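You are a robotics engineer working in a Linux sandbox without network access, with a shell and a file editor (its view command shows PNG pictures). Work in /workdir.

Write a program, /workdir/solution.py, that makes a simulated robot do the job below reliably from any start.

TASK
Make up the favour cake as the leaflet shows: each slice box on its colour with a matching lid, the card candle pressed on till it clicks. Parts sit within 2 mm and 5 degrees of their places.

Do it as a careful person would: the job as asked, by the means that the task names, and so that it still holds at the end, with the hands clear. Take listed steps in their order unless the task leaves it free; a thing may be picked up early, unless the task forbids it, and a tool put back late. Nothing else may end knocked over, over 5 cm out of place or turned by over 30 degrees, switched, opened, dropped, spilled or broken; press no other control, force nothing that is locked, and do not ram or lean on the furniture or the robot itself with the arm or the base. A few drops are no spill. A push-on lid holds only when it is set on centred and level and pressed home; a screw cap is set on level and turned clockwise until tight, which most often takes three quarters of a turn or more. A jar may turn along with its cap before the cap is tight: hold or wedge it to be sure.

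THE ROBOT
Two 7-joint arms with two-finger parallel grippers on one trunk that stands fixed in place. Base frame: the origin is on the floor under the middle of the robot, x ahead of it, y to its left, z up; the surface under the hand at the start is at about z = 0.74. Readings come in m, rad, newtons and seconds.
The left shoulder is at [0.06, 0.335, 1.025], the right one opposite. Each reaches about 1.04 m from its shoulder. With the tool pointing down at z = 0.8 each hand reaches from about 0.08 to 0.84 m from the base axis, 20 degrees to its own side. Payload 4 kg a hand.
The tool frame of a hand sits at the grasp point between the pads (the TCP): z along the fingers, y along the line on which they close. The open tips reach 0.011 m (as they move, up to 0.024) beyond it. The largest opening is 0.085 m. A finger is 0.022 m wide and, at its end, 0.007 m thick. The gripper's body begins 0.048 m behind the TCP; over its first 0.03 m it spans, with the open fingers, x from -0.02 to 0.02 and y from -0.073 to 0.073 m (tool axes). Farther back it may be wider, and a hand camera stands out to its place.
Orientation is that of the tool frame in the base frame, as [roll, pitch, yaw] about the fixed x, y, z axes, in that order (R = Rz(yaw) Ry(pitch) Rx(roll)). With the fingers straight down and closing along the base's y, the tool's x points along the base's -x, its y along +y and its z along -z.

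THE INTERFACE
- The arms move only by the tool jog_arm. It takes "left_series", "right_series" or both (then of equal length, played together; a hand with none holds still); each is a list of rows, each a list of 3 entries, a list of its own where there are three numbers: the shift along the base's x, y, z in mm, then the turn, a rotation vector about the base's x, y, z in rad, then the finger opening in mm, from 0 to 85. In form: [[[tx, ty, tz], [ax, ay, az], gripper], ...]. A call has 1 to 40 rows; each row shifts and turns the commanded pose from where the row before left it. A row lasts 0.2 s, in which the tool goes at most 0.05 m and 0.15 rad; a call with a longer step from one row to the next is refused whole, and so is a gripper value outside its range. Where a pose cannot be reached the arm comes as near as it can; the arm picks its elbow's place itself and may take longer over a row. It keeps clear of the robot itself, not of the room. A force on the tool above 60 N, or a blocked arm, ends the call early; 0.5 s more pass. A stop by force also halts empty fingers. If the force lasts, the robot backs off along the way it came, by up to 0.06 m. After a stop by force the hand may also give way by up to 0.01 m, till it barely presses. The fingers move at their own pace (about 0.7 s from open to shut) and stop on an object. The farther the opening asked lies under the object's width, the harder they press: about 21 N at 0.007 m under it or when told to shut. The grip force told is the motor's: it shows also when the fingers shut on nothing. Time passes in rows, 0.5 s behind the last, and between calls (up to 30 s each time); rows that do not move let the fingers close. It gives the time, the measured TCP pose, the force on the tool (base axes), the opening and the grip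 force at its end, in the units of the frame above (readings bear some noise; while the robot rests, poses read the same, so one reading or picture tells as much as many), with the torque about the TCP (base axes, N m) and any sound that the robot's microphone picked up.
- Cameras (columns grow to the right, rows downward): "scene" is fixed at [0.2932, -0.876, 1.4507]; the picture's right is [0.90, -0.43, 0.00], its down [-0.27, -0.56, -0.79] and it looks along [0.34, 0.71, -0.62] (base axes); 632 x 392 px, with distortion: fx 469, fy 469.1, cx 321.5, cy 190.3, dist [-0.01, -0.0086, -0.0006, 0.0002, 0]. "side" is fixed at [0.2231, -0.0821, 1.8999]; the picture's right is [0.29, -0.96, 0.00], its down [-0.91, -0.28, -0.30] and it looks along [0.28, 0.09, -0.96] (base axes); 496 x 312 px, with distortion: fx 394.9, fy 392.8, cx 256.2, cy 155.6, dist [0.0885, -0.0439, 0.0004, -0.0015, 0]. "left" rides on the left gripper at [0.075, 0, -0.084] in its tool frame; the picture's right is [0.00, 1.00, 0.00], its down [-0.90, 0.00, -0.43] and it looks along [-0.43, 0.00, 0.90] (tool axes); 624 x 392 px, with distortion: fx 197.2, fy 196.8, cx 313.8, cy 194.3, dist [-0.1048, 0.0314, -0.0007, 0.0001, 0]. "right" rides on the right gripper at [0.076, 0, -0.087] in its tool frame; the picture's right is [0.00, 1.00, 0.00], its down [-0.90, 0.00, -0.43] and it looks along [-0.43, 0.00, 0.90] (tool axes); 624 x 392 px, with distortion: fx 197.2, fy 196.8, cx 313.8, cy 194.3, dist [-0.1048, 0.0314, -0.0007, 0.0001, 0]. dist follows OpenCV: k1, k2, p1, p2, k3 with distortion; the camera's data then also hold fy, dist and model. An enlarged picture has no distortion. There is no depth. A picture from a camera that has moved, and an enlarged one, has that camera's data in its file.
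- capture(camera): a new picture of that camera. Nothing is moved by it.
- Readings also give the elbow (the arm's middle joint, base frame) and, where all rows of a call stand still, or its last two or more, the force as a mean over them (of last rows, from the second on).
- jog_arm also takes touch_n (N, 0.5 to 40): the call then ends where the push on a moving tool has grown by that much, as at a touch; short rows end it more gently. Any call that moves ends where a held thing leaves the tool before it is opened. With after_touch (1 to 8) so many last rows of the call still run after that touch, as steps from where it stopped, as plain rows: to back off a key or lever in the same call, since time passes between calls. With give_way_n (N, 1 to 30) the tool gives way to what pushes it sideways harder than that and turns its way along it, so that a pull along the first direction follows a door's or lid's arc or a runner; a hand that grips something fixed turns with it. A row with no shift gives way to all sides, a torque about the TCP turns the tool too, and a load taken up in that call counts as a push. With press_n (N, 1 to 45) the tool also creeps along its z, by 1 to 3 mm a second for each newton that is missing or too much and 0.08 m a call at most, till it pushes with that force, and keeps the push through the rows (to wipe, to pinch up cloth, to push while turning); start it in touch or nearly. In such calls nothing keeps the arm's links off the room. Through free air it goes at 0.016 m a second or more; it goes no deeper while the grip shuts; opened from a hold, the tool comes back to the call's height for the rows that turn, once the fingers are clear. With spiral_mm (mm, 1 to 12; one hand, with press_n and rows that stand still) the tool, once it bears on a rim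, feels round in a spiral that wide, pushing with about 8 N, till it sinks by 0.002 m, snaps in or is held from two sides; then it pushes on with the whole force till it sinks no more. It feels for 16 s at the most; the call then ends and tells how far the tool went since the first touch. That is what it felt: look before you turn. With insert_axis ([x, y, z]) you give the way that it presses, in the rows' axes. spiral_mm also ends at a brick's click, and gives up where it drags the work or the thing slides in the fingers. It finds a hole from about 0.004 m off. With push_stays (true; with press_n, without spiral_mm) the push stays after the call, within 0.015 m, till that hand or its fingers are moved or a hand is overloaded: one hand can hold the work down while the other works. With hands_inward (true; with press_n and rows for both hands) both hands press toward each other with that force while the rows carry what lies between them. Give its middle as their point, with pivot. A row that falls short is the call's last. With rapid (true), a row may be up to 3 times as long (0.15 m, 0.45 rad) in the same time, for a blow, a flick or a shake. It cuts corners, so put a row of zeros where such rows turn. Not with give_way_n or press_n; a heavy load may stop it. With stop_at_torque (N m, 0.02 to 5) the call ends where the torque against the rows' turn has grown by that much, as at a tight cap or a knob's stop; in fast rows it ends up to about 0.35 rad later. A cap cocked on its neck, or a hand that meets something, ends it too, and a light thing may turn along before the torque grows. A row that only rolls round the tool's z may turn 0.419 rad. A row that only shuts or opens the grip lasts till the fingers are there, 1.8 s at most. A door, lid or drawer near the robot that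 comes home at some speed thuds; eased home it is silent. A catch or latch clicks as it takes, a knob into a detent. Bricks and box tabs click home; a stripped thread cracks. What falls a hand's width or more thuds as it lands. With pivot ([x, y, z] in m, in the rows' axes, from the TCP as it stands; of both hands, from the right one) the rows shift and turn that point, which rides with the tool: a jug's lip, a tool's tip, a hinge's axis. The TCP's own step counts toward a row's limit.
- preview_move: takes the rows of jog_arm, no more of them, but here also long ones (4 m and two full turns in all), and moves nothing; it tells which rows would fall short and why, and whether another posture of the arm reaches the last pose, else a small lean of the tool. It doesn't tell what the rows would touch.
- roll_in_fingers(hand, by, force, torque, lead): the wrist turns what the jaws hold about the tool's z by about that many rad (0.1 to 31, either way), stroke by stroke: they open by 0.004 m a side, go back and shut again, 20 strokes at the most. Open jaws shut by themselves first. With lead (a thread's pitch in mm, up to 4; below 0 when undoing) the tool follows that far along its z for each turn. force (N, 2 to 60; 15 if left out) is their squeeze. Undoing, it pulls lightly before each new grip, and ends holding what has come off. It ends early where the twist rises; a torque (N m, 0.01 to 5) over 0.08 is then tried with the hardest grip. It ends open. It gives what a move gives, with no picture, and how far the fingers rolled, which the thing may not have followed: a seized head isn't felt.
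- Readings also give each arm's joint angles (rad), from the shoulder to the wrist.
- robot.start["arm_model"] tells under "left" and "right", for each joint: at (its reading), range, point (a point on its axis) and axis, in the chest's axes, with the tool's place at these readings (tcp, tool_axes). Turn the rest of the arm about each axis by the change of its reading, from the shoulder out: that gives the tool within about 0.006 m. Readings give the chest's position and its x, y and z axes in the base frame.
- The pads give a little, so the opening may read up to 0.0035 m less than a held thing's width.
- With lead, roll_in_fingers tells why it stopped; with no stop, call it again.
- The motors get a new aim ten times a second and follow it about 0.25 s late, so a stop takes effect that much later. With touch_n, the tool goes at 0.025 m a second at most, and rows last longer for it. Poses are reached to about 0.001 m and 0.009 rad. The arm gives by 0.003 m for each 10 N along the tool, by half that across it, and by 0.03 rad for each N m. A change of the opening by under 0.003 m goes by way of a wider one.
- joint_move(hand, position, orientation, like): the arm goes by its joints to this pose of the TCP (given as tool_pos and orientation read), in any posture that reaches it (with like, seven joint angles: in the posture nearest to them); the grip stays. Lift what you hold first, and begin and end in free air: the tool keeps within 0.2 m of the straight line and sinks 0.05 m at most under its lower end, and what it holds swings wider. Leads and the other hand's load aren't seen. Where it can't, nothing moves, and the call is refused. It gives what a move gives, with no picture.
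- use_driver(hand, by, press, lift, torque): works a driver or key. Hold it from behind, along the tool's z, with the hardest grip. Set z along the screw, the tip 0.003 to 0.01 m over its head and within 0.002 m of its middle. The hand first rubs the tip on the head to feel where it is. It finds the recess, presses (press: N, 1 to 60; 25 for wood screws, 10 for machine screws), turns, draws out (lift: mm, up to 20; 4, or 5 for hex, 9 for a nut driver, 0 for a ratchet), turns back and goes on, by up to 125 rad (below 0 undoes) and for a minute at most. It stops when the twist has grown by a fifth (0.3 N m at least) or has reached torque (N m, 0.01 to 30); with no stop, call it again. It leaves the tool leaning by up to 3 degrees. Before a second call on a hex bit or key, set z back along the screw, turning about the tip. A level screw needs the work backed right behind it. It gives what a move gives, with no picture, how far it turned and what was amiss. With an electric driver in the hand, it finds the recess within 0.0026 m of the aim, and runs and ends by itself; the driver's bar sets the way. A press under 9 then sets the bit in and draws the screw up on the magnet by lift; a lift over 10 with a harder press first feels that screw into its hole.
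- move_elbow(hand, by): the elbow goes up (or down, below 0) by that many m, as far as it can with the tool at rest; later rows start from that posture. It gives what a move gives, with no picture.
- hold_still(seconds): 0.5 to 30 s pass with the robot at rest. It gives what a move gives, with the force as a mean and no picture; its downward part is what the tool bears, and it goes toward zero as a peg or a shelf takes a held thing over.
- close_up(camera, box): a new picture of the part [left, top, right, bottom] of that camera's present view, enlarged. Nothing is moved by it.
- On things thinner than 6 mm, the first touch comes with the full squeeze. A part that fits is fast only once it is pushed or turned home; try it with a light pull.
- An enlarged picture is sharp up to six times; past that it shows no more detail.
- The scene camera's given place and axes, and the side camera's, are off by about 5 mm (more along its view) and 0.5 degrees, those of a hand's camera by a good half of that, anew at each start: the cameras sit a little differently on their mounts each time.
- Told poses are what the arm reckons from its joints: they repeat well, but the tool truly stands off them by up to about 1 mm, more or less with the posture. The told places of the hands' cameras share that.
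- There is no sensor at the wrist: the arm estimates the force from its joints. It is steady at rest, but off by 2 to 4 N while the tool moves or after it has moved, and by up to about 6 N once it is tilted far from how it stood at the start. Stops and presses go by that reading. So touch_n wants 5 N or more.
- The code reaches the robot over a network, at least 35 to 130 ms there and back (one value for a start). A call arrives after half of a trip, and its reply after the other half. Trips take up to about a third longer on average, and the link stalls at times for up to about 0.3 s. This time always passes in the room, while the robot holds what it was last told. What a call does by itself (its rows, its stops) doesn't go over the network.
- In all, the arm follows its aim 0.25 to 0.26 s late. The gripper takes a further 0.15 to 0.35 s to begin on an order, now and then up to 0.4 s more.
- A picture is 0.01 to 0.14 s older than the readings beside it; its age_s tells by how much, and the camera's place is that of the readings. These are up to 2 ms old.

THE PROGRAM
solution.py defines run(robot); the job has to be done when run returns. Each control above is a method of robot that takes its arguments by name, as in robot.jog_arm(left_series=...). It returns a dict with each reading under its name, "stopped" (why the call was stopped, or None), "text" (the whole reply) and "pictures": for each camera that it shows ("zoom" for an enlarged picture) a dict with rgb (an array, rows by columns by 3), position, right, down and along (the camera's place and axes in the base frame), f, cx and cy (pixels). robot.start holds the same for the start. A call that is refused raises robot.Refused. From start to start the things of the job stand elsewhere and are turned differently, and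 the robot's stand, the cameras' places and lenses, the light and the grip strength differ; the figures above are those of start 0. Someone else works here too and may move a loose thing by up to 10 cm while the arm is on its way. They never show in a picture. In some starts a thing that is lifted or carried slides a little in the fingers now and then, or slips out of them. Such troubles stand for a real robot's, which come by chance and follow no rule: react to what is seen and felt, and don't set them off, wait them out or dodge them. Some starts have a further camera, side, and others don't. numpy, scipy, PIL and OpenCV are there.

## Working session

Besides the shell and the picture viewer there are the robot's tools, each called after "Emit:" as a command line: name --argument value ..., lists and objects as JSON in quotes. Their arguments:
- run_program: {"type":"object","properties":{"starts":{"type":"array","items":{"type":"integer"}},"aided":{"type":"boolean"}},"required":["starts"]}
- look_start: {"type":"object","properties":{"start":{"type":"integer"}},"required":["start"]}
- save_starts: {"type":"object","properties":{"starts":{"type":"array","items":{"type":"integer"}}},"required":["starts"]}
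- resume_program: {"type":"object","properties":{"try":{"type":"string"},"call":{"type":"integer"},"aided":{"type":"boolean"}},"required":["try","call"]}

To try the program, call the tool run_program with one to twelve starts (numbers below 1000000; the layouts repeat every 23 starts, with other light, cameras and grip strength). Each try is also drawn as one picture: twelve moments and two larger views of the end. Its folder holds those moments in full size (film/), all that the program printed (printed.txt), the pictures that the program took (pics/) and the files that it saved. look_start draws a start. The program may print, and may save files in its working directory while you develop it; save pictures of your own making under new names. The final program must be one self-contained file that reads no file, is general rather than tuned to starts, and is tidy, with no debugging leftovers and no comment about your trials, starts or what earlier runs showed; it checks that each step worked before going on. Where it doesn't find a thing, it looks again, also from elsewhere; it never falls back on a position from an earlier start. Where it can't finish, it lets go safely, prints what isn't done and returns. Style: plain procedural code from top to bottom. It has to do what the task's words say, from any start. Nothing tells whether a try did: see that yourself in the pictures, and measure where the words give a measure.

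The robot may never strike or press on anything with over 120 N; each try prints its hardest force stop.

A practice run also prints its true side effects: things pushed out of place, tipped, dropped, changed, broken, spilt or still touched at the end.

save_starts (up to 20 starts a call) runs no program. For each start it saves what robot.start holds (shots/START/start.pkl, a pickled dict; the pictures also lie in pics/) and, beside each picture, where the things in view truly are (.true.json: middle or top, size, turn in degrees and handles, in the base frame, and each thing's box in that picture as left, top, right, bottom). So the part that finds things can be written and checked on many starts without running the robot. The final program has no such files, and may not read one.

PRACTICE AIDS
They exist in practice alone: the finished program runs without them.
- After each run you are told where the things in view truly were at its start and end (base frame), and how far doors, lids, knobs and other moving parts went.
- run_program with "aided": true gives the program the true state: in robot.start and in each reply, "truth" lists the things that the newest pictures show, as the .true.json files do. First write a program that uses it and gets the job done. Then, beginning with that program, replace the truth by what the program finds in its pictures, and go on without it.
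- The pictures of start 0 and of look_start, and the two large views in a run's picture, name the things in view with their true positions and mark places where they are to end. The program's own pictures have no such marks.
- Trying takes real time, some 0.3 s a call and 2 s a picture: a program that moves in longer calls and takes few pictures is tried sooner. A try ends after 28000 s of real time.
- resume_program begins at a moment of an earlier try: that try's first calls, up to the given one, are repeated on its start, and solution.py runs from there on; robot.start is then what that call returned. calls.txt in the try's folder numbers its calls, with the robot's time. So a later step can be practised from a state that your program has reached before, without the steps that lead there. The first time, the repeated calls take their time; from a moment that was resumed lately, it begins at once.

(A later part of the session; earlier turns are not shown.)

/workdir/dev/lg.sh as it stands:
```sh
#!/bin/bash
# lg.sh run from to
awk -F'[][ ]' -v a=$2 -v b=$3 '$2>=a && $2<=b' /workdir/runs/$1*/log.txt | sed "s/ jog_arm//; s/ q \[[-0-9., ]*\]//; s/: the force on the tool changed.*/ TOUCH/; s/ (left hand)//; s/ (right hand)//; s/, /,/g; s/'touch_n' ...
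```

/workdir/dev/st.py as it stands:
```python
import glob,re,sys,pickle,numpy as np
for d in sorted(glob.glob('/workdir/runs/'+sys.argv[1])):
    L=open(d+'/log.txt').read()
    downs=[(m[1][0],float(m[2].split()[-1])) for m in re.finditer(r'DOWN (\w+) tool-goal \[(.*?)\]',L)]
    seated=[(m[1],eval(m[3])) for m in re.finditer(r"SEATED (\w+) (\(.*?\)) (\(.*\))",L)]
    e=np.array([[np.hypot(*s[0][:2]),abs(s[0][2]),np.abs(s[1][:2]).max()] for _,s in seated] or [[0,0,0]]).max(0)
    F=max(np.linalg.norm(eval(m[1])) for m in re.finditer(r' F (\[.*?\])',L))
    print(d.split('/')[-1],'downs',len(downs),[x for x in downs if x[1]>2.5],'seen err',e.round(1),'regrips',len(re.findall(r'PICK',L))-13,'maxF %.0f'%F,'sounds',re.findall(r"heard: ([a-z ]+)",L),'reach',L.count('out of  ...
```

Emit:
run_program --starts '[1012,1013,1014,1015,1016,1017,1018,1019,1020,1021,1022,1023]'

```text
start 1012: the program ran to its end; ended at 493 s after 271 calls; force stops 0; side effects: none; picture: runs/022_start1012/film.png
truly, at the start (base frame, m): cake board middle [0.615, -0.02, 0.754], turned -90.0 degrees; pink slice box middle [0.544, 0.192, 0.762], turned -35.0 degrees; pink slice lid middle [0.765, -0.107, 0.754], turned -96.0 degrees; yellow slice box middle [0.751, 0.163, 0.762], turned -110.0 degrees; yellow slice lid middle [0.668, -0.356, 0.754], turned 92.0 degrees; teal slice box middle [0.623, 0.343, 0.762], turned -102.0 degrees; teal slice lid middle [0.551, -0.256, 0.754], turned -83.0 degrees; pink slice box middle [0.42, 0.0, 0.762], turned -86.0 degrees; pink slice lid middle [0.355, -0.375, 0.754], turned 95.0 degrees; yellow slice box middle [0.4, 0.31, 0.762], turned -112.0 degrees; yellow slice lid middle [0.712, -0.253, 0.754], turned 30.0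 degrees; teal slice box middle [0.75, 0.309, 0.762], turned -79.0 degrees; teal slice lid middle [0.82, -0.403, 0.754], turned 129.0 degrees; card candle middle [0.756, 0.072, 0.8], turned -73.0 degrees; peg block middle [0.756, 0.072, 0.75], turned -73.0 degrees
truly, at the end (base frame, m): cake board middle [0.615, -0.02, 0.754], turned -90.0 degrees; pink slice box middle [0.571, -0.02, 0.768], turned 90.0 degrees; pink slice lid middle [0.662, -0.019, 0.798], turned -90.0 degrees; yellow slice box middle [0.593, -0.058, 0.768], turned 150.0 degrees; yellow slice lid middle [0.594, -0.058, 0.798], turned 150.0 degrees; teal slice box middle [0.638, -0.059, 0.768], turned -150.0 degrees; teal slice lid middle [0.639, -0.058, 0.798], turned -150.0 degrees; pink slice box middle [0.661, -0.019, 0.768], turned -90.0 degrees; pink slice lid middle [0.571, -0.019, 0.798], turned 90.0 degrees; yellow slice box middle [0.639, 0.019, 0.768], turned -30.0 degrees; yellow slice lid middle [0.639, 0.019, 0.798], turned -30.0 degrees; teal slice box middle [0.594, 0.02, 0.768], turned 30.0 degrees; teal slice lid middle [0.594, 0.02, 0.798], turned 30.0 degrees; card candle middle [0.615, -0.02, 0.809], turned -73.0 degrees; brass button middle [0.503, 0.69, 0.746], turned -90.0 degrees; long divider middle [0.567, 0.715, 0.766], turned -90.0 degrees
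[271] the cake is made up
real 564 s cpu 68 s, 89 pictures

start 1013: the program ran to its end; ended at 538 s after 283 calls; force stops 0; side effects: none; picture: runs/022_start1013/film.png
truly, at the start (base frame, m): cake board middle [0.615, -0.02, 0.754], turned -90.0 degrees; pink slice box middle [0.393, -0.034, 0.762], turned -101.0 degrees; pink slice lid middle [0.815, -0.376, 0.754], turned 32.0 degrees; yellow slice box middle [0.433, 0.208, 0.762], turned -148.0 degrees; yellow slice lid middle [0.501, -0.214, 0.754], turned 10.0 degrees; teal slice box middle [0.649, 0.377, 0.762], turned 154.0 degrees; teal slice lid middle [0.615, -0.216, 0.754], turned 112.0 degrees; pink slice box middle [0.57, 0.177, 0.762], turned -137.0 degrees; pink slice lid middle [0.389, -0.3, 0.754], turned 71.0 degrees; yellow slice box middle [0.407, 0.349, 0.762], turned 83.0 degrees; yellow slice lid middle [0.729, -0.228, 0.754], turned 133.0 degrees; teal slice box middle [0.807, 0.289, 0.762], turned -167.0 degrees; teal slice lid middle [0.678, -0.363, 0.754], turned -167.0 degrees; card candle middle [0.755, -0.02, 0.8], turned -88.0 degrees; peg block middle [0.755, -0.02, 0.75], turned -88.0 degrees
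truly, at the end (base frame, m): cake board middle [0.615, -0.02, 0.754], turned -90.0 degrees; pink slice box middle [0.571, -0.02, 0.768], turned 90.0 degrees; pink slice lid middle [0.571, -0.02, 0.798], turned 90.0 degrees; yellow slice box middle [0.638, 0.019, 0.768], turned -30.0 degrees; yellow slice lid middle [0.594, -0.059, 0.798], turned 150.0 degrees; teal slice box middle [0.638, -0.059, 0.768], turned -150.0 degrees; teal slice lid middle [0.638, -0.058, 0.798], turned -150.0 degrees; pink slice box middle [0.66, -0.019, 0.768], turned -90.0 degrees; pink slice lid middle [0.66, -0.019, 0.798], turned -90.0 degrees; yellow slice box middle [0.593, -0.059, 0.768], turned 150.0 degrees; yellow slice lid middle [0.639, 0.019, 0.798], turned -31.0 degrees; teal slice box middle [0.593, 0.02, 0.768], turned 30.0 degrees; teal slice lid middle [0.593, 0.02, 0.798], turned 30.0 degrees; card candle middle [0.615, -0.02, 0.809], turned -88.0 degrees; long divider middle [0.567, 0.715, 0.766], turned -90.0 degrees; long divider middle [0.603, 0.715, 0.766], turned -90.0 degrees
[67] setback: the teal box is no longer where it was
[283] the cake is made up
real 587 s cpu 81 s, 96 pictures

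start 1014: the program ran to its end; ended at 590 s after 300 calls; force stops 0; side effects: none; picture: runs/022_start1014/film.png
truly, at the start (base frame, m): cake board middle [0.606, -0.036, 0.754], turned -89.0 degrees; pink slice box middle [0.52, 0.148, 0.762], turned 62.0 degrees; pink slice lid middle [0.796, -0.403, 0.754], turned 90.0 degrees; yellow slice box middle [0.646, 0.145, 0.762], turned -153.0 degrees; yellow slice lid middle [0.414, -0.075, 0.754], turned 87.0 degrees; teal slice box middle [0.628, 0.278, 0.762], turned 70.0 degrees; teal slice lid middle [0.556, -0.267, 0.754], turned 95.0 degrees; pink slice box middle [0.39, 0.037, 0.762], turned -108.0 degrees; pink slice lid middle [0.576, -0.379, 0.754], turned 160.0 degrees; yellow slice box middle [0.49, 0.293, 0.762], turned -128.0 degrees; yellow slice lid middle [0.654, -0.273, 0.754], turned 33.0 degrees; teal slice box middle [0.772, 0.311, 0.762], turned 154.0 degrees; teal slice lid middle [0.791, -0.287, 0.754], turned -18.0 degrees; card candle middle [0.733, 0.151, 0.8], turned -88.0 degrees; peg block middle [0.733, 0.151, 0.75], turned -88.0 degrees; leaflet middle [0.898, 0.017, 0.873], turned -90.0 degrees
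truly, at the end (base frame, m): cake board middle [0.607, -0.036, 0.754], turned -89.0 degrees; pink slice box middle [0.652, -0.034, 0.768], turned -88.0 degrees; pink slice lid middle [0.563, -0.037, 0.798], turned 91.0 degrees; yellow slice box middle [0.586, -0.075, 0.768], turned 152.0 degrees; yellow slice lid middle [0.586, -0.075, 0.798], turned 152.0 degrees; teal slice box middle [0.631, -0.074, 0.768], turned -148.0 degrees; teal slice lid middle [0.631, -0.075, 0.798], turned -149.0 degrees; pink slice box middle [0.562, -0.037, 0.768], turned 91.0 degrees; pink slice lid middle [0.653, -0.035, 0.798], turned -88.0 degrees; yellow slice box middle [0.629, 0.003, 0.768], turned -28.0 degrees; yellow slice lid middle [0.63, 0.003, 0.798], turned -28.0 degrees; teal slice box middle [0.583, 0.002, 0.768], turned 31.0 degrees; teal slice lid middle [0.584, 0.002, 0.798], turned 31.0 degrees; card candle middle [0.607, -0.036, 0.809], turned -87.0 degrees; brass button middle [0.503, 0.69, 0.746], turned -90.0 degrees; long divider middle [0.567, 0.715, 0.766], turned -90.0 degrees
[239] setback: the pink lid slipped out of the fingers
[300] the cake is made up
real 673 s cpu 111 s, 102 pictures

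start 1015: the program ran to its end; ended at 505 s after 273 calls; force stops 0; side effects: none; picture: runs/022_start1015/film.png
truly, at the start (base frame, m): cake board middle [0.601, 0.032, 0.754], turned -91.0 degrees; pink slice box middle [0.511, 0.29, 0.762], turned -80.0 degrees; pink slice lid middle [0.724, -0.137, 0.754], turned 145.0 degrees; yellow slice box middle [0.743, 0.364, 0.762], turned 3.0 degrees; yellow slice lid middle [0.395, -0.105, 0.754], turned -133.0 degrees; teal slice box middle [0.642, 0.42, 0.762], turned -82.0 degrees; teal slice lid middle [0.681, -0.378, 0.754], turned 7.0 degrees; pink slice box middle [0.65, 0.24, 0.762], turned -91.0 degrees; pink slice lid middle [0.393, -0.368, 0.754], turned 149.0 degrees; yellow slice box middle [0.384, 0.032, 0.762], turned -110.0 degrees; yellow slice lid middle [0.508, -0.174, 0.754], turned -98.0 degrees; teal slice box middle [0.503, 0.428, 0.762], turned 48.0 degrees; teal slice lid middle [0.609, -0.183, 0.754], turned -72.0 degrees; card candle middle [0.749, 0.12, 0.8], turned -90.0 degrees; peg block middle [0.749, 0.12, 0.75], turned -90.0 degrees
truly, at the end (base frame, m): cake board middle [0.601, 0.032, 0.754], turned -91.0 degrees; pink slice box middle [0.556, 0.032, 0.768], turned 89.0 degrees; pink slice lid middle [0.647, 0.031, 0.798], turned -91.0 degrees; yellow slice box middle [0.578, -0.007, 0.768], turned 150.0 degrees; yellow slice lid middle [0.578, -0.006, 0.798], turned 150.0 degrees; teal slice box middle [0.622, -0.007, 0.768], turned -151.0 degrees; teal slice lid middle [0.58, 0.072, 0.798], turned 30.0 degrees; pink slice box middle [0.646, 0.031, 0.768], turned -91.0 degrees; pink slice lid middle [0.557, 0.032, 0.798], turned 89.0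 degrees; yellow slice box middle [0.624, 0.071, 0.768], turned -31.0 degrees; yellow slice lid middle [0.624, 0.071, 0.798], turned -31.0 degrees; teal slice box middle [0.579, 0.071, 0.768], turned 30.0 degrees; teal slice lid middle [0.623, -0.007, 0.798], turned -151.0 degrees; card candle middle [0.601, 0.032, 0.809], turned -90.0 degrees; brass button middle [0.503, 0.74, 0.746], turned -90.0 degrees; long divider middle [0.567, 0.765, 0.766], turned -90.0 degrees
[273] the cake is made up
real 562 s cpu 65 s, 90 pictures

start 1016: the program ran to its end; ended at 566 s after 298 calls; force stops 0; side effects: none; picture: runs/022_start1016/film.png
truly, at the start (base frame, m): cake board middle [0.665, -0.07, 0.754], turned -90.0 degrees; pink slice box middle [0.498, 0.149, 0.762], turned 162.0 degrees; pink slice lid middle [0.847, -0.349, 0.754], turned -83.0 degrees; yellow slice box middle [0.424, -0.029, 0.762], turned -56.0 degrees; yellow slice lid middle [0.484, -0.238, 0.754], turned -100.0 degrees; teal slice box middle [0.782, 0.118, 0.762], turned -174.0 degrees; teal slice lid middle [0.652, -0.289, 0.754], turned -128.0 degrees; pink slice box middle [0.642, 0.143, 0.762], turned 111.0 degrees; pink slice lid middle [0.516, -0.47, 0.754], turned -64.0 degrees; yellow slice box middle [0.54, 0.333, 0.762], turned -102.0 degrees; yellow slice lid middle [0.77, -0.238, 0.754], turned 174.0 degrees; teal slice box middle [0.674, 0.328, 0.762], turned 113.0 degrees; teal slice lid middle [0.716, -0.515, 0.754], turned -159.0 degrees; card candle middle [0.812, 0.007, 0.8], turned -90.0 degrees; peg block middle [0.812, 0.007, 0.75], turned -90.0 degrees
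truly, at the end (base frame, m): cake board middle [0.666, -0.071, 0.754], turned -90.0 degrees; pink slice box middle [0.711, -0.07, 0.768], turned -89.0 degrees; pink slice lid middle [0.622, -0.071, 0.798], turned 91.0 degrees; yellow slice box middle [0.688, -0.031, 0.768], turned -29.0 degrees; yellow slice lid middle [0.688, -0.031, 0.798], turned -29.0 degrees; teal slice box middle [0.69, -0.109, 0.768], turned -149.0 degrees; teal slice lid middle [0.689, -0.11, 0.798], turned -149.0 degrees; pink slice box middle [0.622, -0.071, 0.768], turned 91.0 degrees; pink slice lid middle [0.711, -0.07, 0.798], turned -89.0 degrees; yellow slice box middle [0.645, -0.11, 0.768], turned 150.0 degrees; yellow slice lid middle [0.645, -0.11, 0.798], turned 151.0 degrees; teal slice box middle [0.644, -0.032, 0.768], turned 31.0 degrees; teal slice lid middle [0.644, -0.032, 0.798], turned 31.0 degrees; card candle middle [0.666, -0.071, 0.809], turned -59.0 degrees; brass button middle [0.553, 0.64, 0.746], turned -90.0 degrees; long divider middle [0.617, 0.665, 0.766], turned -90.0 degrees
[262] setback: the teal lid slipped out of the fingers
[298] the cake is made up
real 652 s cpu 84 s, 101 pictures

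start 1017: the program ran to its end; ended at 558 s after 291 calls; force stops 0; side effects: none; picture: runs/022_start1017/film.png
truly, at the start (base frame, m): cake board middle [0.599, -0.051, 0.754], turned -91.0 degrees; pink slice box middle [0.326, 0.001, 0.762], turned -110.0 degrees; pink slice lid middle [0.817, -0.446, 0.754], turned -168.0 degrees; yellow slice box middle [0.822, 0.156, 0.762], turned -10.0 degrees; yellow slice lid middle [0.451, -0.257, 0.754], turned 176.0 degrees; teal slice box middle [0.569, 0.289, 0.762], turned 164.0 degrees; teal slice lid middle [0.462, -0.417, 0.754], turned 40.0 degrees; pink slice box middle [0.567, 0.128, 0.762], turned 98.0 degrees; pink slice lid middle [0.609, -0.433, 0.754], turned -90.0 degrees; yellow slice box middle [0.451, 0.279, 0.762], turned 62.0 degrees; yellow slice lid middle [0.693, -0.297, 0.754], turned -141.0 degrees; teal slice box middle [0.748, 0.274, 0.762], turned -152.0 degrees; teal slice lid middle [0.581, -0.315, 0.754], turned -81.0 degrees; card candle middle [0.704, 0.102, 0.8], turned -70.0 degrees; leaflet middle [0.891, -0.116, 0.873], turned -90.0 degrees; peg block middle [0.704, 0.102, 0.75], turned -70.0 degrees
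truly, at the end (base frame, m): cake board middle [0.599, -0.051, 0.754], turned -91.0 degrees; pink slice box middle [0.555, -0.051, 0.768], turned 89.0 degrees; pink slice lid middle [0.555, -0.051, 0.798], turned 89.0 degrees; yellow slice box middle [0.576, -0.09, 0.768], turned 149.0 degrees; yellow slice lid middle [0.577, -0.089, 0.798], turned 149.0 degrees; teal slice box middle [0.578, -0.012, 0.768], turned 29.0 degrees; teal slice lid middle [0.578, -0.012, 0.798], turned 29.0 degrees; pink slice box middle [0.645, -0.053, 0.768], turned -91.0 degrees; pink slice lid middle [0.645, -0.053, 0.798], turned -91.0 degrees; yellow slice box middle [0.623, -0.013, 0.768], turned -31.0 degrees; yellow slice lid middle [0.623, -0.013, 0.798], turned -31.0 degrees; teal slice box middle [0.622, -0.09, 0.768], turned -151.0 degrees; teal slice lid middle [0.623, -0.09, 0.798], turned -151.0 degrees; card candle middle [0.599, -0.051, 0.809], turned -71.0 degrees; long divider middle [0.567, 0.665, 0.766], turned -90.0 degrees; long divider middle [0.603, 0.665, 0.766], turned -90.0 degrees
[63] setback: the teal box is no longer where it was
[291] the cake is made up
real 616 s cpu 80 s, 93 pictures

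start 1018: the program ran to its end; ended at 509 s after 270 calls; force stops 0; side effects: none; picture: runs/022_start1018/film.png
truly, at the start (base frame, m): cake board middle [0.664, -0.034, 0.754], turned -91.0 degrees; pink slice box middle [0.513, 0.144, 0.762], turned -2.0 degrees; pink slice lid middle [0.865, -0.337, 0.754], turned 1.0 degrees; yellow slice box middle [0.513, -0.032, 0.762], turned -94.0 degrees; yellow slice lid middle [0.575, -0.267, 0.754], turned -35.0 degrees; teal slice box middle [0.786, 0.191, 0.762], turned -89.0 degrees; teal slice lid middle [0.671, -0.215, 0.754], turned 91.0 degrees; pink slice box middle [0.683, 0.266, 0.762], turned -111.0 degrees; pink slice lid middle [0.48, -0.39, 0.754], turned 155.0 degrees; yellow slice box middle [0.67, 0.141, 0.762], turned -152.0 degrees; yellow slice lid middle [0.749, -0.222, 0.754], turned -96.0 degrees; teal slice box middle [0.934, 0.31, 0.762], turned 10.0 degrees; teal slice lid middle [0.694, -0.338, 0.754], turned -165.0 degrees; card candle middle [0.808, 0.087, 0.8], turned -87.0 degrees
truly, at the end (base frame, m): cake board middle [0.665, -0.035, 0.754], turned -91.0 degrees; pink slice box middle [0.619, -0.035, 0.768], turned 89.0 degrees; pink slice lid middle [0.619, -0.035, 0.798], turned 89.0 degrees; yellow slice box middle [0.688, 0.004, 0.768], turned -31.0 degrees; yellow slice lid middle [0.688, 0.004, 0.798], turned -31.0 degrees; teal slice box middle [0.688, -0.074, 0.768], turned -150.0 degrees; teal slice lid middle [0.687, -0.074, 0.798], turned -150.0 degrees; pink slice box middle [0.71, -0.035, 0.768], turned -91.0 degrees; pink slice lid middle [0.71, -0.035, 0.798], turned -90.0 degrees; yellow slice box middle [0.642, -0.074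, 0.768], turned 150.0 degrees; yellow slice lid middle [0.642, -0.073, 0.798], turned 150.0 degrees; teal slice box middle [0.643, 0.004, 0.768], turned 29.0 degrees; teal slice lid middle [0.643, 0.005, 0.798], turned 29.0 degrees; card candle middle [0.665, -0.035, 0.809], turned -87.0 degrees; brass button middle [0.553, 0.69, 0.746], turned -90.0 degrees; long divider middle [0.617, 0.715, 0.766], turned -90.0 degrees
[270] the cake is made up
real 559 s cpu 66 s, 85 pictures

start 1019: the program ran to its end; ended at 496 s after 262 calls; force stops 0; side effects: none; picture: runs/022_start1019/film.png
truly, at the start (base frame, m): cake board middle [0.666, 0.039, 0.754], turned -90.0 degrees; pink slice box middle [0.788, 0.448, 0.762], turned 70.0 degrees; pink slice lid middle [0.771, -0.193, 0.754], turned -179.0 degrees; yellow slice box middle [0.49, 0.153, 0.762], turned 52.0 degrees; yellow slice lid middle [0.639, -0.122, 0.754], turned -91.0 degrees; teal slice box middle [0.646, 0.486, 0.762], turned 80.0 degrees; teal slice lid middle [0.649, -0.3, 0.754], turned 142.0 degrees; pink slice box middle [0.517, 0.515, 0.762], turned 176.0 degrees; pink slice lid middle [0.51, -0.324, 0.754], turned -167.0 degrees; yellow slice box middle [0.467, 0.335, 0.762], turned 102.0 degrees; yellow slice lid middle [0.408, -0.113, 0.754], turned -147.0 degrees; teal slice box middle [0.787, 0.304, 0.762], turned -18.0 degrees; teal slice lid middle [0.468, 0.028, 0.754], turned 178.0 degrees; card candle middle [0.811, 0.175, 0.8], turned -106.0 degrees; peg block middle [0.811, 0.175, 0.75], turned -106.0 degrees
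truly, at the end (base frame, m): cake board middle [0.667, 0.039, 0.754], turned -90.0 degrees; pink slice box middle [0.623, 0.039, 0.768], turned 90.0 degrees; pink slice lid middle [0.623, 0.039, 0.798], turned 90.0 degrees; yellow slice box middle [0.689, 0.077, 0.768], turned -30.0 degrees; yellow slice lid middle [0.645, 0.001, 0.798], turned 150.0 degrees; teal slice box middle [0.69, 0.0, 0.768], turned -150.0 degrees; teal slice lid middle [0.645, 0.078, 0.798], turned 30.0 degrees; pink slice box middle [0.712, 0.039, 0.768], turned -90.0 degrees; pink slice lid middle [0.713, 0.038, 0.798], turned -90.0 degrees; yellow slice box middle [0.645, 0.0, 0.768], turned 150.0 degrees; yellow slice lid middle [0.689, 0.077, 0.798], turned -30.0 degrees; teal slice box middle [0.644, 0.077, 0.768], turned 30.0 degrees; teal slice lid middle [0.69, -0.001, 0.798], turned -150.0 degrees; card candle middle [0.667, 0.039, 0.809], turned -106.0 degrees; brass button middle [0.553, 0.79, 0.746], turned -90.0 degrees; long divider middle [0.617, 0.815, 0.766], turned -90.0 degrees
[262] the cake is made up
real 548 s cpu 60 s, 81 pictures

start 1020: the program ran to its end; ended at 542 s after 277 calls; force stops 0; side effects: none; picture: runs/022_start1020/film.png
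truly, at the start (base frame, m): cake board middle [0.615, 0.08, 0.754], turned -90.0 degrees; pink slice box middle [0.362, 0.064, 0.762], turned -115.0 degrees; pink slice lid middle [0.798, -0.306, 0.754], turned -134.0 degrees; yellow slice box middle [0.627, 0.393, 0.762], turned -61.0 degrees; yellow slice lid middle [0.509, -0.207, 0.754], turned 103.0 degrees; teal slice box middle [0.836, 0.362, 0.762], turned 54.0 degrees; teal slice lid middle [0.444, -0.07, 0.754], turned -126.0 degrees; pink slice box middle [0.701, 0.246, 0.762], turned -37.0 degrees; pink slice lid middle [0.473, -0.365, 0.754], turned -34.0 degrees; yellow slice box middle [0.448, 0.469, 0.762], turned -105.0 degrees; yellow slice lid middle [0.708, -0.161, 0.754], turned 4.0 degrees; teal slice box middle [0.563, 0.269, 0.762], turned 72.0 degrees; teal slice lid middle [0.608, -0.131, 0.754], turned -78.0 degrees; card candle middle [0.769, 0.147, 0.8], turned -66.0 degrees; peg block middle [0.769, 0.147, 0.75], turned -66.0 degrees
truly, at the end (base frame, m): cake board middle [0.615, 0.08, 0.754], turned -90.0 degrees; pink slice box middle [0.571, 0.08, 0.768], turned 90.0 degrees; pink slice lid middle [0.571, 0.079, 0.798], turned 90.0 degrees; yellow slice box middle [0.638, 0.119, 0.768], turned -30.0 degrees; yellow slice lid middle [0.639, 0.119, 0.798], turned -30.0 degrees; teal slice box middle [0.592, 0.119, 0.768], turned 30.0 degrees; teal slice lid middle [0.593, 0.119, 0.798], turned 30.0 degrees; pink slice box middle [0.66, 0.08, 0.768], turned -90.0 degrees; pink slice lid middle [0.66, 0.08, 0.798], turned -90.0 degrees; yellow slice box middle [0.593, 0.041, 0.768], turned 150.0 degrees; yellow slice lid middle [0.592, 0.041, 0.798], turned 150.0 degrees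; teal slice box middle [0.638, 0.041, 0.768], turned -150.0 degrees; teal slice lid middle [0.638, 0.041, 0.798], turned -150.0 degrees; card candle middle [0.615, 0.08, 0.809], turned -66.0 degrees; long divider middle [0.567, 0.815, 0.766], turned -90.0 degrees; long divider middle [0.603, 0.815, 0.766], turned -90.0 degrees
[277] the cake is made up
real 599 s cpu 66 s, 93 pictures

start 1021: the program ran to its end; ended at 587 s after 298 calls; force stops 0; side effects: none; picture: runs/022_start1021/film.png
truly, at the start (base frame, m): cake board middle [0.615, 0.08, 0.754], turned -90.0 degrees; pink slice box middle [0.656, 0.399, 0.762], turned 107.0 degrees; pink slice lid middle [0.897, -0.232, 0.754], turned 167.0 degrees; yellow slice box middle [0.68, 0.288, 0.762], turned -76.0 degrees; yellow slice lid middle [0.338, -0.121, 0.754], turned -105.0 degrees; teal slice box middle [0.543, 0.363, 0.762], turned -144.0 degrees; teal slice lid middle [0.679, -0.085, 0.754], turned -4.0 degrees; pink slice box middle [0.336, 0.222, 0.762], turned -159.0 degrees; pink slice lid middle [0.51, -0.116, 0.754], turned -70.0 degrees; yellow slice box middle [0.563, 0.517, 0.762], turned -26.0 degrees; yellow slice lid middle [0.408, 0.062, 0.754], turned 145.0 degrees; teal slice box middle [0.862, 0.374, 0.762], turned 79.0 degrees; teal slice lid middle [0.559, -0.256, 0.754], turned -60.0 degrees; card candle middle [0.753, 0.176, 0.8], turned -94.0 degrees; peg block middle [0.753, 0.176, 0.75], turned -94.0 degrees; leaflet middle [0.893, 0.098, 0.873], turned -90.0 degrees
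truly, at the end (base frame, m): cake board middle [0.616, 0.08, 0.754], turned -90.0 degrees; pink slice box middle [0.661, 0.081, 0.768], turned -90.0 degrees; pink slice lid middle [0.572, 0.08, 0.798], turned 90.0 degrees; yellow slice box middle [0.638, 0.118, 0.768], turned -30.0 degrees; yellow slice lid middle [0.638, 0.118, 0.798], turned -30.0 degrees; teal slice box middle [0.638, 0.042, 0.768], turned -150.0 degrees; teal slice lid middle [0.593, 0.118, 0.798], turned 30.0 degrees; pink slice box middle [0.571, 0.08, 0.768], turned 90.0 degrees; pink slice lid middle [0.661, 0.081, 0.798], turned -90.0 degrees; yellow slice box middle [0.594, 0.041, 0.768], turned 151.0 degrees; yellow slice lid middle [0.593, 0.041, 0.798], turned 151.0 degrees; teal slice box middle [0.593, 0.119, 0.768], turned 30.0 degrees; teal slice lid middle [0.638, 0.042, 0.798], turned -150.0 degrees; card candle middle [0.616, 0.08, 0.809], turned -94.0 degrees; brass button middle [0.503, 0.79, 0.746], turned -90.0 degrees; long divider middle [0.567, 0.815, 0.766], turned -90.0 degrees
[211] setback: the yellow lid slipped out of the fingers
[298] the cake is made up
real 634 s cpu 84 s, 94 pictures

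start 1022: the program ran to its end; ended at 534 s after 283 calls; force stops 0; side effects: none; picture: runs/022_start1022/film.png
truly, at the start (base frame, m): cake board middle [0.615, 0.03, 0.754], turned -90.0 degrees; pink slice box middle [0.335, 0.304, 0.762], turned -33.0 degrees; pink slice lid middle [0.453, -0.355, 0.754], turned -87.0 degrees; yellow slice box middle [0.728, 0.259, 0.762], turned -64.0 degrees; yellow slice lid middle [0.621, -0.202, 0.754], turned 148.0 degrees; teal slice box middle [0.503, 0.355, 0.762], turned -72.0 degrees; teal slice lid middle [0.482, -0.211, 0.754], turned -49.0 degrees; pink slice box middle [0.566, 0.187, 0.762], turned -172.0 degrees; pink slice lid middle [0.729, -0.256, 0.754], turned -1.0 degrees; yellow slice box middle [0.44, 0.049, 0.762], turned -60.0 degrees; yellow slice lid middle [0.739, -0.148, 0.754], turned 27.0 degrees; teal slice box middle [0.797, 0.401, 0.762], turned 156.0 degrees; teal slice lid middle [0.726, -0.342, 0.754], turned 90.0 degrees; card candle middle [0.752, 0.072, 0.8], turned -89.0 degrees; peg block middle [0.752, 0.072, 0.75], turned -89.0 degrees
truly, at the end (base frame, m): cake board middle [0.615, 0.03, 0.754], turned -90.0 degrees; pink slice box middle [0.57, 0.03, 0.768], turned 90.0 degrees; pink slice lid middle [0.661, 0.029, 0.798], turned -90.0 degrees; yellow slice box middle [0.593, -0.009, 0.768], turned 150.0 degrees; yellow slice lid middle [0.638, 0.069, 0.798], turned -30.0 degrees; teal slice box middle [0.638, -0.009, 0.768], turned -150.0 degrees; teal slice lid middle [0.594, 0.07, 0.798], turned 30.0 degrees; pink slice box middle [0.661, 0.029, 0.768], turned -90.0 degrees; pink slice lid middle [0.571, 0.03, 0.798], turned 90.0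 degrees; yellow slice box middle [0.638, 0.069, 0.768], turned -30.0 degrees; yellow slice lid middle [0.594, -0.009, 0.798], turned 150.0 degrees; teal slice box middle [0.593, 0.07, 0.768], turned 30.0 degrees; teal slice lid middle [0.639, -0.009, 0.798], turned -150.0 degrees; card candle middle [0.615, 0.03, 0.809], turned -90.0 degrees; brass button middle [0.503, 0.74, 0.746], turned -90.0 degrees; long divider middle [0.567, 0.765, 0.766], turned -90.0 degrees
[283] the cake is made up
real 587 s cpu 68 s, 92 pictures

start 1023: the program ran to its end; ended at 551 s after 272 calls; force stops 0; side effects: none; picture: runs/022_start1023/film.png
truly, at the start (base frame, m): cake board middle [0.655, -0.068, 0.754], turned -89.0 degrees; pink slice box middle [0.476, -0.039, 0.762], turned 63.0 degrees; pink slice lid middle [0.727, -0.466, 0.754], turned -161.0 degrees; yellow slice box middle [0.625, 0.264, 0.762], turned -116.0 degrees; yellow slice lid middle [0.45, -0.235, 0.754], turned -36.0 degrees; teal slice box middle [0.407, 0.151, 0.762], turned -104.0 degrees; teal slice lid middle [0.618, -0.359, 0.754], turned -161.0 degrees; pink slice box middle [0.669, 0.146, 0.762], turned 79.0 degrees; pink slice lid middle [0.856, -0.399, 0.754], turned -31.0 degrees; yellow slice box middle [0.527, 0.143, 0.762], turned -158.0 degrees; yellow slice lid middle [0.741, -0.275, 0.754], turned -35.0 degrees; teal slice box middle [0.762, 0.308, 0.762], turned 75.0 degrees; teal slice lid middle [0.479, -0.349, 0.754], turned -76.0 degrees; card candle middle [0.792, 0.102, 0.8], turned -119.0 degrees; peg block middle [0.792, 0.102, 0.75], turned -119.0 degrees
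truly, at the end (base frame, m): cake board middle [0.655, -0.068, 0.754], turned -89.0 degrees; pink slice box middle [0.7, -0.066, 0.768], turned -89.0 degrees; pink slice lid middle [0.7, -0.066, 0.798], turned -88.0 degrees; yellow slice box middle [0.633, -0.107, 0.768], turned 151.0 degrees; yellow slice lid middle [0.677, -0.028, 0.798], turned -29.0 degrees; teal slice box middle [0.678, -0.107, 0.768], turned -149.0 degrees; teal slice lid middle [0.631, -0.03, 0.798], turned 31.0 degrees; pink slice box middle [0.609, -0.069, 0.768], turned 91.0 degrees; pink slice lid middle [0.61, -0.07, 0.798], turned 91.0 degrees; yellow slice box middle [0.677, -0.028, 0.768], turned -29.0 degrees; yellow slice lid middle [0.633, -0.107, 0.798], turned 151.0 degrees; teal slice box middle [0.631, -0.03, 0.768], turned 31.0 degrees; teal slice lid middle [0.678, -0.107, 0.798], turned -149.0 degrees; card candle middle [0.655, -0.068, 0.809], turned -119.0 degrees; brass button middle [0.553, 0.64, 0.746], turned -90.0 degrees; long divider middle [0.617, 0.665, 0.766], turned -90.0 degrees
[152] setback: the teal lid is no longer where it was
[272] the cake is made up
real 608 s cpu 81 s, 88 pictures
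```

```bash
cd /workdir && cp dev/main.py dev/main_022.py; ls runs/022_start1014 | head; python3 dev/st.py '022*'; for x in "1014 232 239" "1016 255 262" "1021 204 211"; do set -- $x; dev/lg.sh 022_start$1 $2 $3 | grep -v "fit#.*board" | cut -c1-200; grep FALLEN runs/022_start$1/log.txt | cut -c1-160; echo; done
```

```text
calls.txt
dbg.pkl
film
film.png
log.txt
pics
printed.txt
solution.py
022_start1012 downs 13 [] seen err [0.9 0.9 0.5] regrips 0 maxF 7 sounds ['snap'] reach 0 the cake is made up
022_start1013 downs 13 [] seen err [0.9 1.1 0.6] regrips 1 maxF 5 sounds ['snap'] reach 0 the cake is made up
022_start1014 downs 14 [('b', 7.5)] seen err [0.8 0.8 0.3] regrips 1 maxF 6 sounds ['snap'] reach 0 the cake is made up
022_start1015 downs 13 [] seen err [0.9 0.6 0.4] regrips 0 maxF 6 sounds ['snap'] reach 0 the cake is made up
022_start1016 downs 13 [] seen err [0.9 0.7 0.4] regrips 1 maxF 6 sounds ['snap'] reach 0 the cake is made up
022_start1017 downs 13 [] seen err [0.9 0.5 0.3] regrips 2 maxF 5 sounds ['snap'] reach 0 the cake is made up
022_start1018 downs 14 [('b', 7.3)] seen err [0.9 0.8 0.8] regrips 0 maxF 6 sounds ['snap'] reach 0 the cake is made up
022_start1019 downs 13 [] seen err [0.8 0.7 0.4] regrips 0 maxF 5 sounds ['snap'] reach 0 the cake is made up
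022_start1020 downs 13 [] seen err [0.7 0.4 0.4] regrips 0 maxF 5 sounds ['snap'] reach 0 the cake is made up
022_start1021 downs 13 [] seen err [0.9 0.5 0.4] regrips 2 maxF 5 sounds ['snap'] reach 0 the cake is made up
022_start1022 downs 14 [('l', 4.2)] seen err [1.2 0.5 0.3] regrips 0 maxF 5 sounds ['snap'] reach 0 the cake is made up
022_start1023 downs 13 [] seen err [0.9 0.5 0.4] regrips 1 maxF 5 sounds ['snap'] reach 0 the cake is made up
[232 431s]   . right 12  [783.0,-400.3,826.7] F [-1.9,-0.8,-0.2] w 0.0324 0.0 
[233 431s]   likeliest 3 pink lid
[233 431s]   fit#94 lid 1 ([795.5,-402.8,740.7],[-0.1,-0.1,179.6]) share 0.89 moved 0.0
[234 433s]   . right 2  [781.6,-399.7,824.2] F [-1.8,-1.0,-0.1] w 0.0324 0.1 
[235 436s]   . right 11 {t8} [787.1,-401.1,778.3] F [-0.2,0.0,0.7] w 0.0324 0.1 
[236 437s]   . right 1  [787.1,-401.2,778.5] F [-0.3,0.1,0.7] w 0.0136 21.8 
[237 438s]   . right 5  [787.1,-401.5,798.5] F [-1.0,-1.5,0.7] w 0.0136 22.0 
[238 442s]   . right 28  [686.7,-270.1,873.0] F [0.6,1.0,-0.4] w 0.0 15.7 !! ['stopped in row 13: the held thing left the tool; the commanded pose is now the measured one']
[239 443s]   . right 3  [688.3,-271.9,913.4] F [0.4,-0.5,-1.0] w 0.0 16.1 
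[239 443s] PRINT setback: the pink lid slipped out of the fingers
[239 443s] FILL ('lid',3)
[242 444s] FALLEN view 241 missing [('lid', 'pink')] lid ([585.4, -75.2, 785.3], [0.2, -0.1, -118.2])
[245 444s] FALLEN view 244 missing [('lid', 'pink')] lid ([585.4, -75.2, 785.3], [0.2, -0.1, -118.2])
[247 475s] FALLEN view 247 missing [('lid', 'pink')] lid ([585.4, -75.2, 785.3], [0.2, -0.1, -118.2])
[250 475s] FALLEN view 249 missing [] lid ([772.5, -366.4, 739.8], [0.1, 0.1, -178.2])

[255 475s]   . move_elbow right 0 {'by': 0.021329727418126568} [722.0,-518.0,827.7] F [1.5,-0.7,-0.4] w 0.032 0.0 
[256 475s]   likeliest 3 teal lid
[256 475s]   fit#105 lid 1 ([717.5,-514.3,741.0],[0.2,0.0,-68.8]) share 0.95 moved 0.0
[257 476s]   . right 2  [721.3,-516.7,824.2] F [1.6,0.1,-0.1] w 0.032 0.0 
[258 479s]   . right 11 {t8} [720.2,-520.1,778.9] F [1.0,-0.1,0.0] w 0.032 0.0 
[259 480s]   . right 1  [720.3,-520.1,779.1] F [0.1,-0.8,0.5] w 0.0136 26.0 
[260 482s]   . right 6  [720.7,-520.1,798.8] F [1.2,-1.5,-1.1] w 0.0136 26.1 
[261 485s]   . right 37  [714.5,-497.3,873.2] F [0.4,-0.6,0.0] w 0.0 21.0 !! ['stopped in row 8: the held thing left the tool; the commanded pose is now the measured one']
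[262 486s]   . right 3  [714.1,-499.5,913.7] F [0.6,0.0,-1.2] w 0.0 21.2 
[262 486s] PRINT setback: the teal lid slipped out of the fingers
[262 486s] FILL ('lid',2)
[265 488s] FALLEN view 264 missing [] lid ([719.5, -515.4, 739.7], [0.2, 0.4, -68.3])

[204 399s]   . left 20  [338.7,-123.7,827.9] F [0.3,0.7,-1.0] w 0.0319 0.1 
[205 399s]   likeliest 3 yellow lid
[205 399s]   fit#82 lid 1 ([337.3,-120.5,741.5],[0.2,0.1,-15.2]) share 0.95 moved 0.0
[206 401s]   . left 2  [341.1,-125.1,824.6] F [-0.4,0.7,-0.6] w 0.0319 0.1 
[207 404s]   . left 11 {t8} [344.0,-123.1,779.4] F [0.0,0.9,-1.4] w 0.0319 0.1 
[208 405s]   . left 1  [344.0,-123.1,779.5] F [0.3,1.2,-1.2] w 0.0136 25.7 
[209 407s]   . left 5  [343.8,-123.0,799.9] F [1.5,0.6,-1.5] w 0.0136 25.7 
[210 409s]   . left 23  [401.1,-64.9,845.2] F [0.9,1.6,-1.6] w 0.0 19.8 !! ['stopped in row 9: the held thing left the tool; the commanded pose is now the measured one']
[211 410s]   . left 3  [399.1,-67.5,885.6] F [-0.6,0.7,-2.3] w 0.0 20.2 
[211 410s] PRINT setback: the yellow lid slipped out of the fingers
[211 410s] FILL ('lid',1)
[214 412s] FALLEN view 213 missing [] lid ([336.9, -121.6, 740.2], [0.0, 0.1, -14.5])
```

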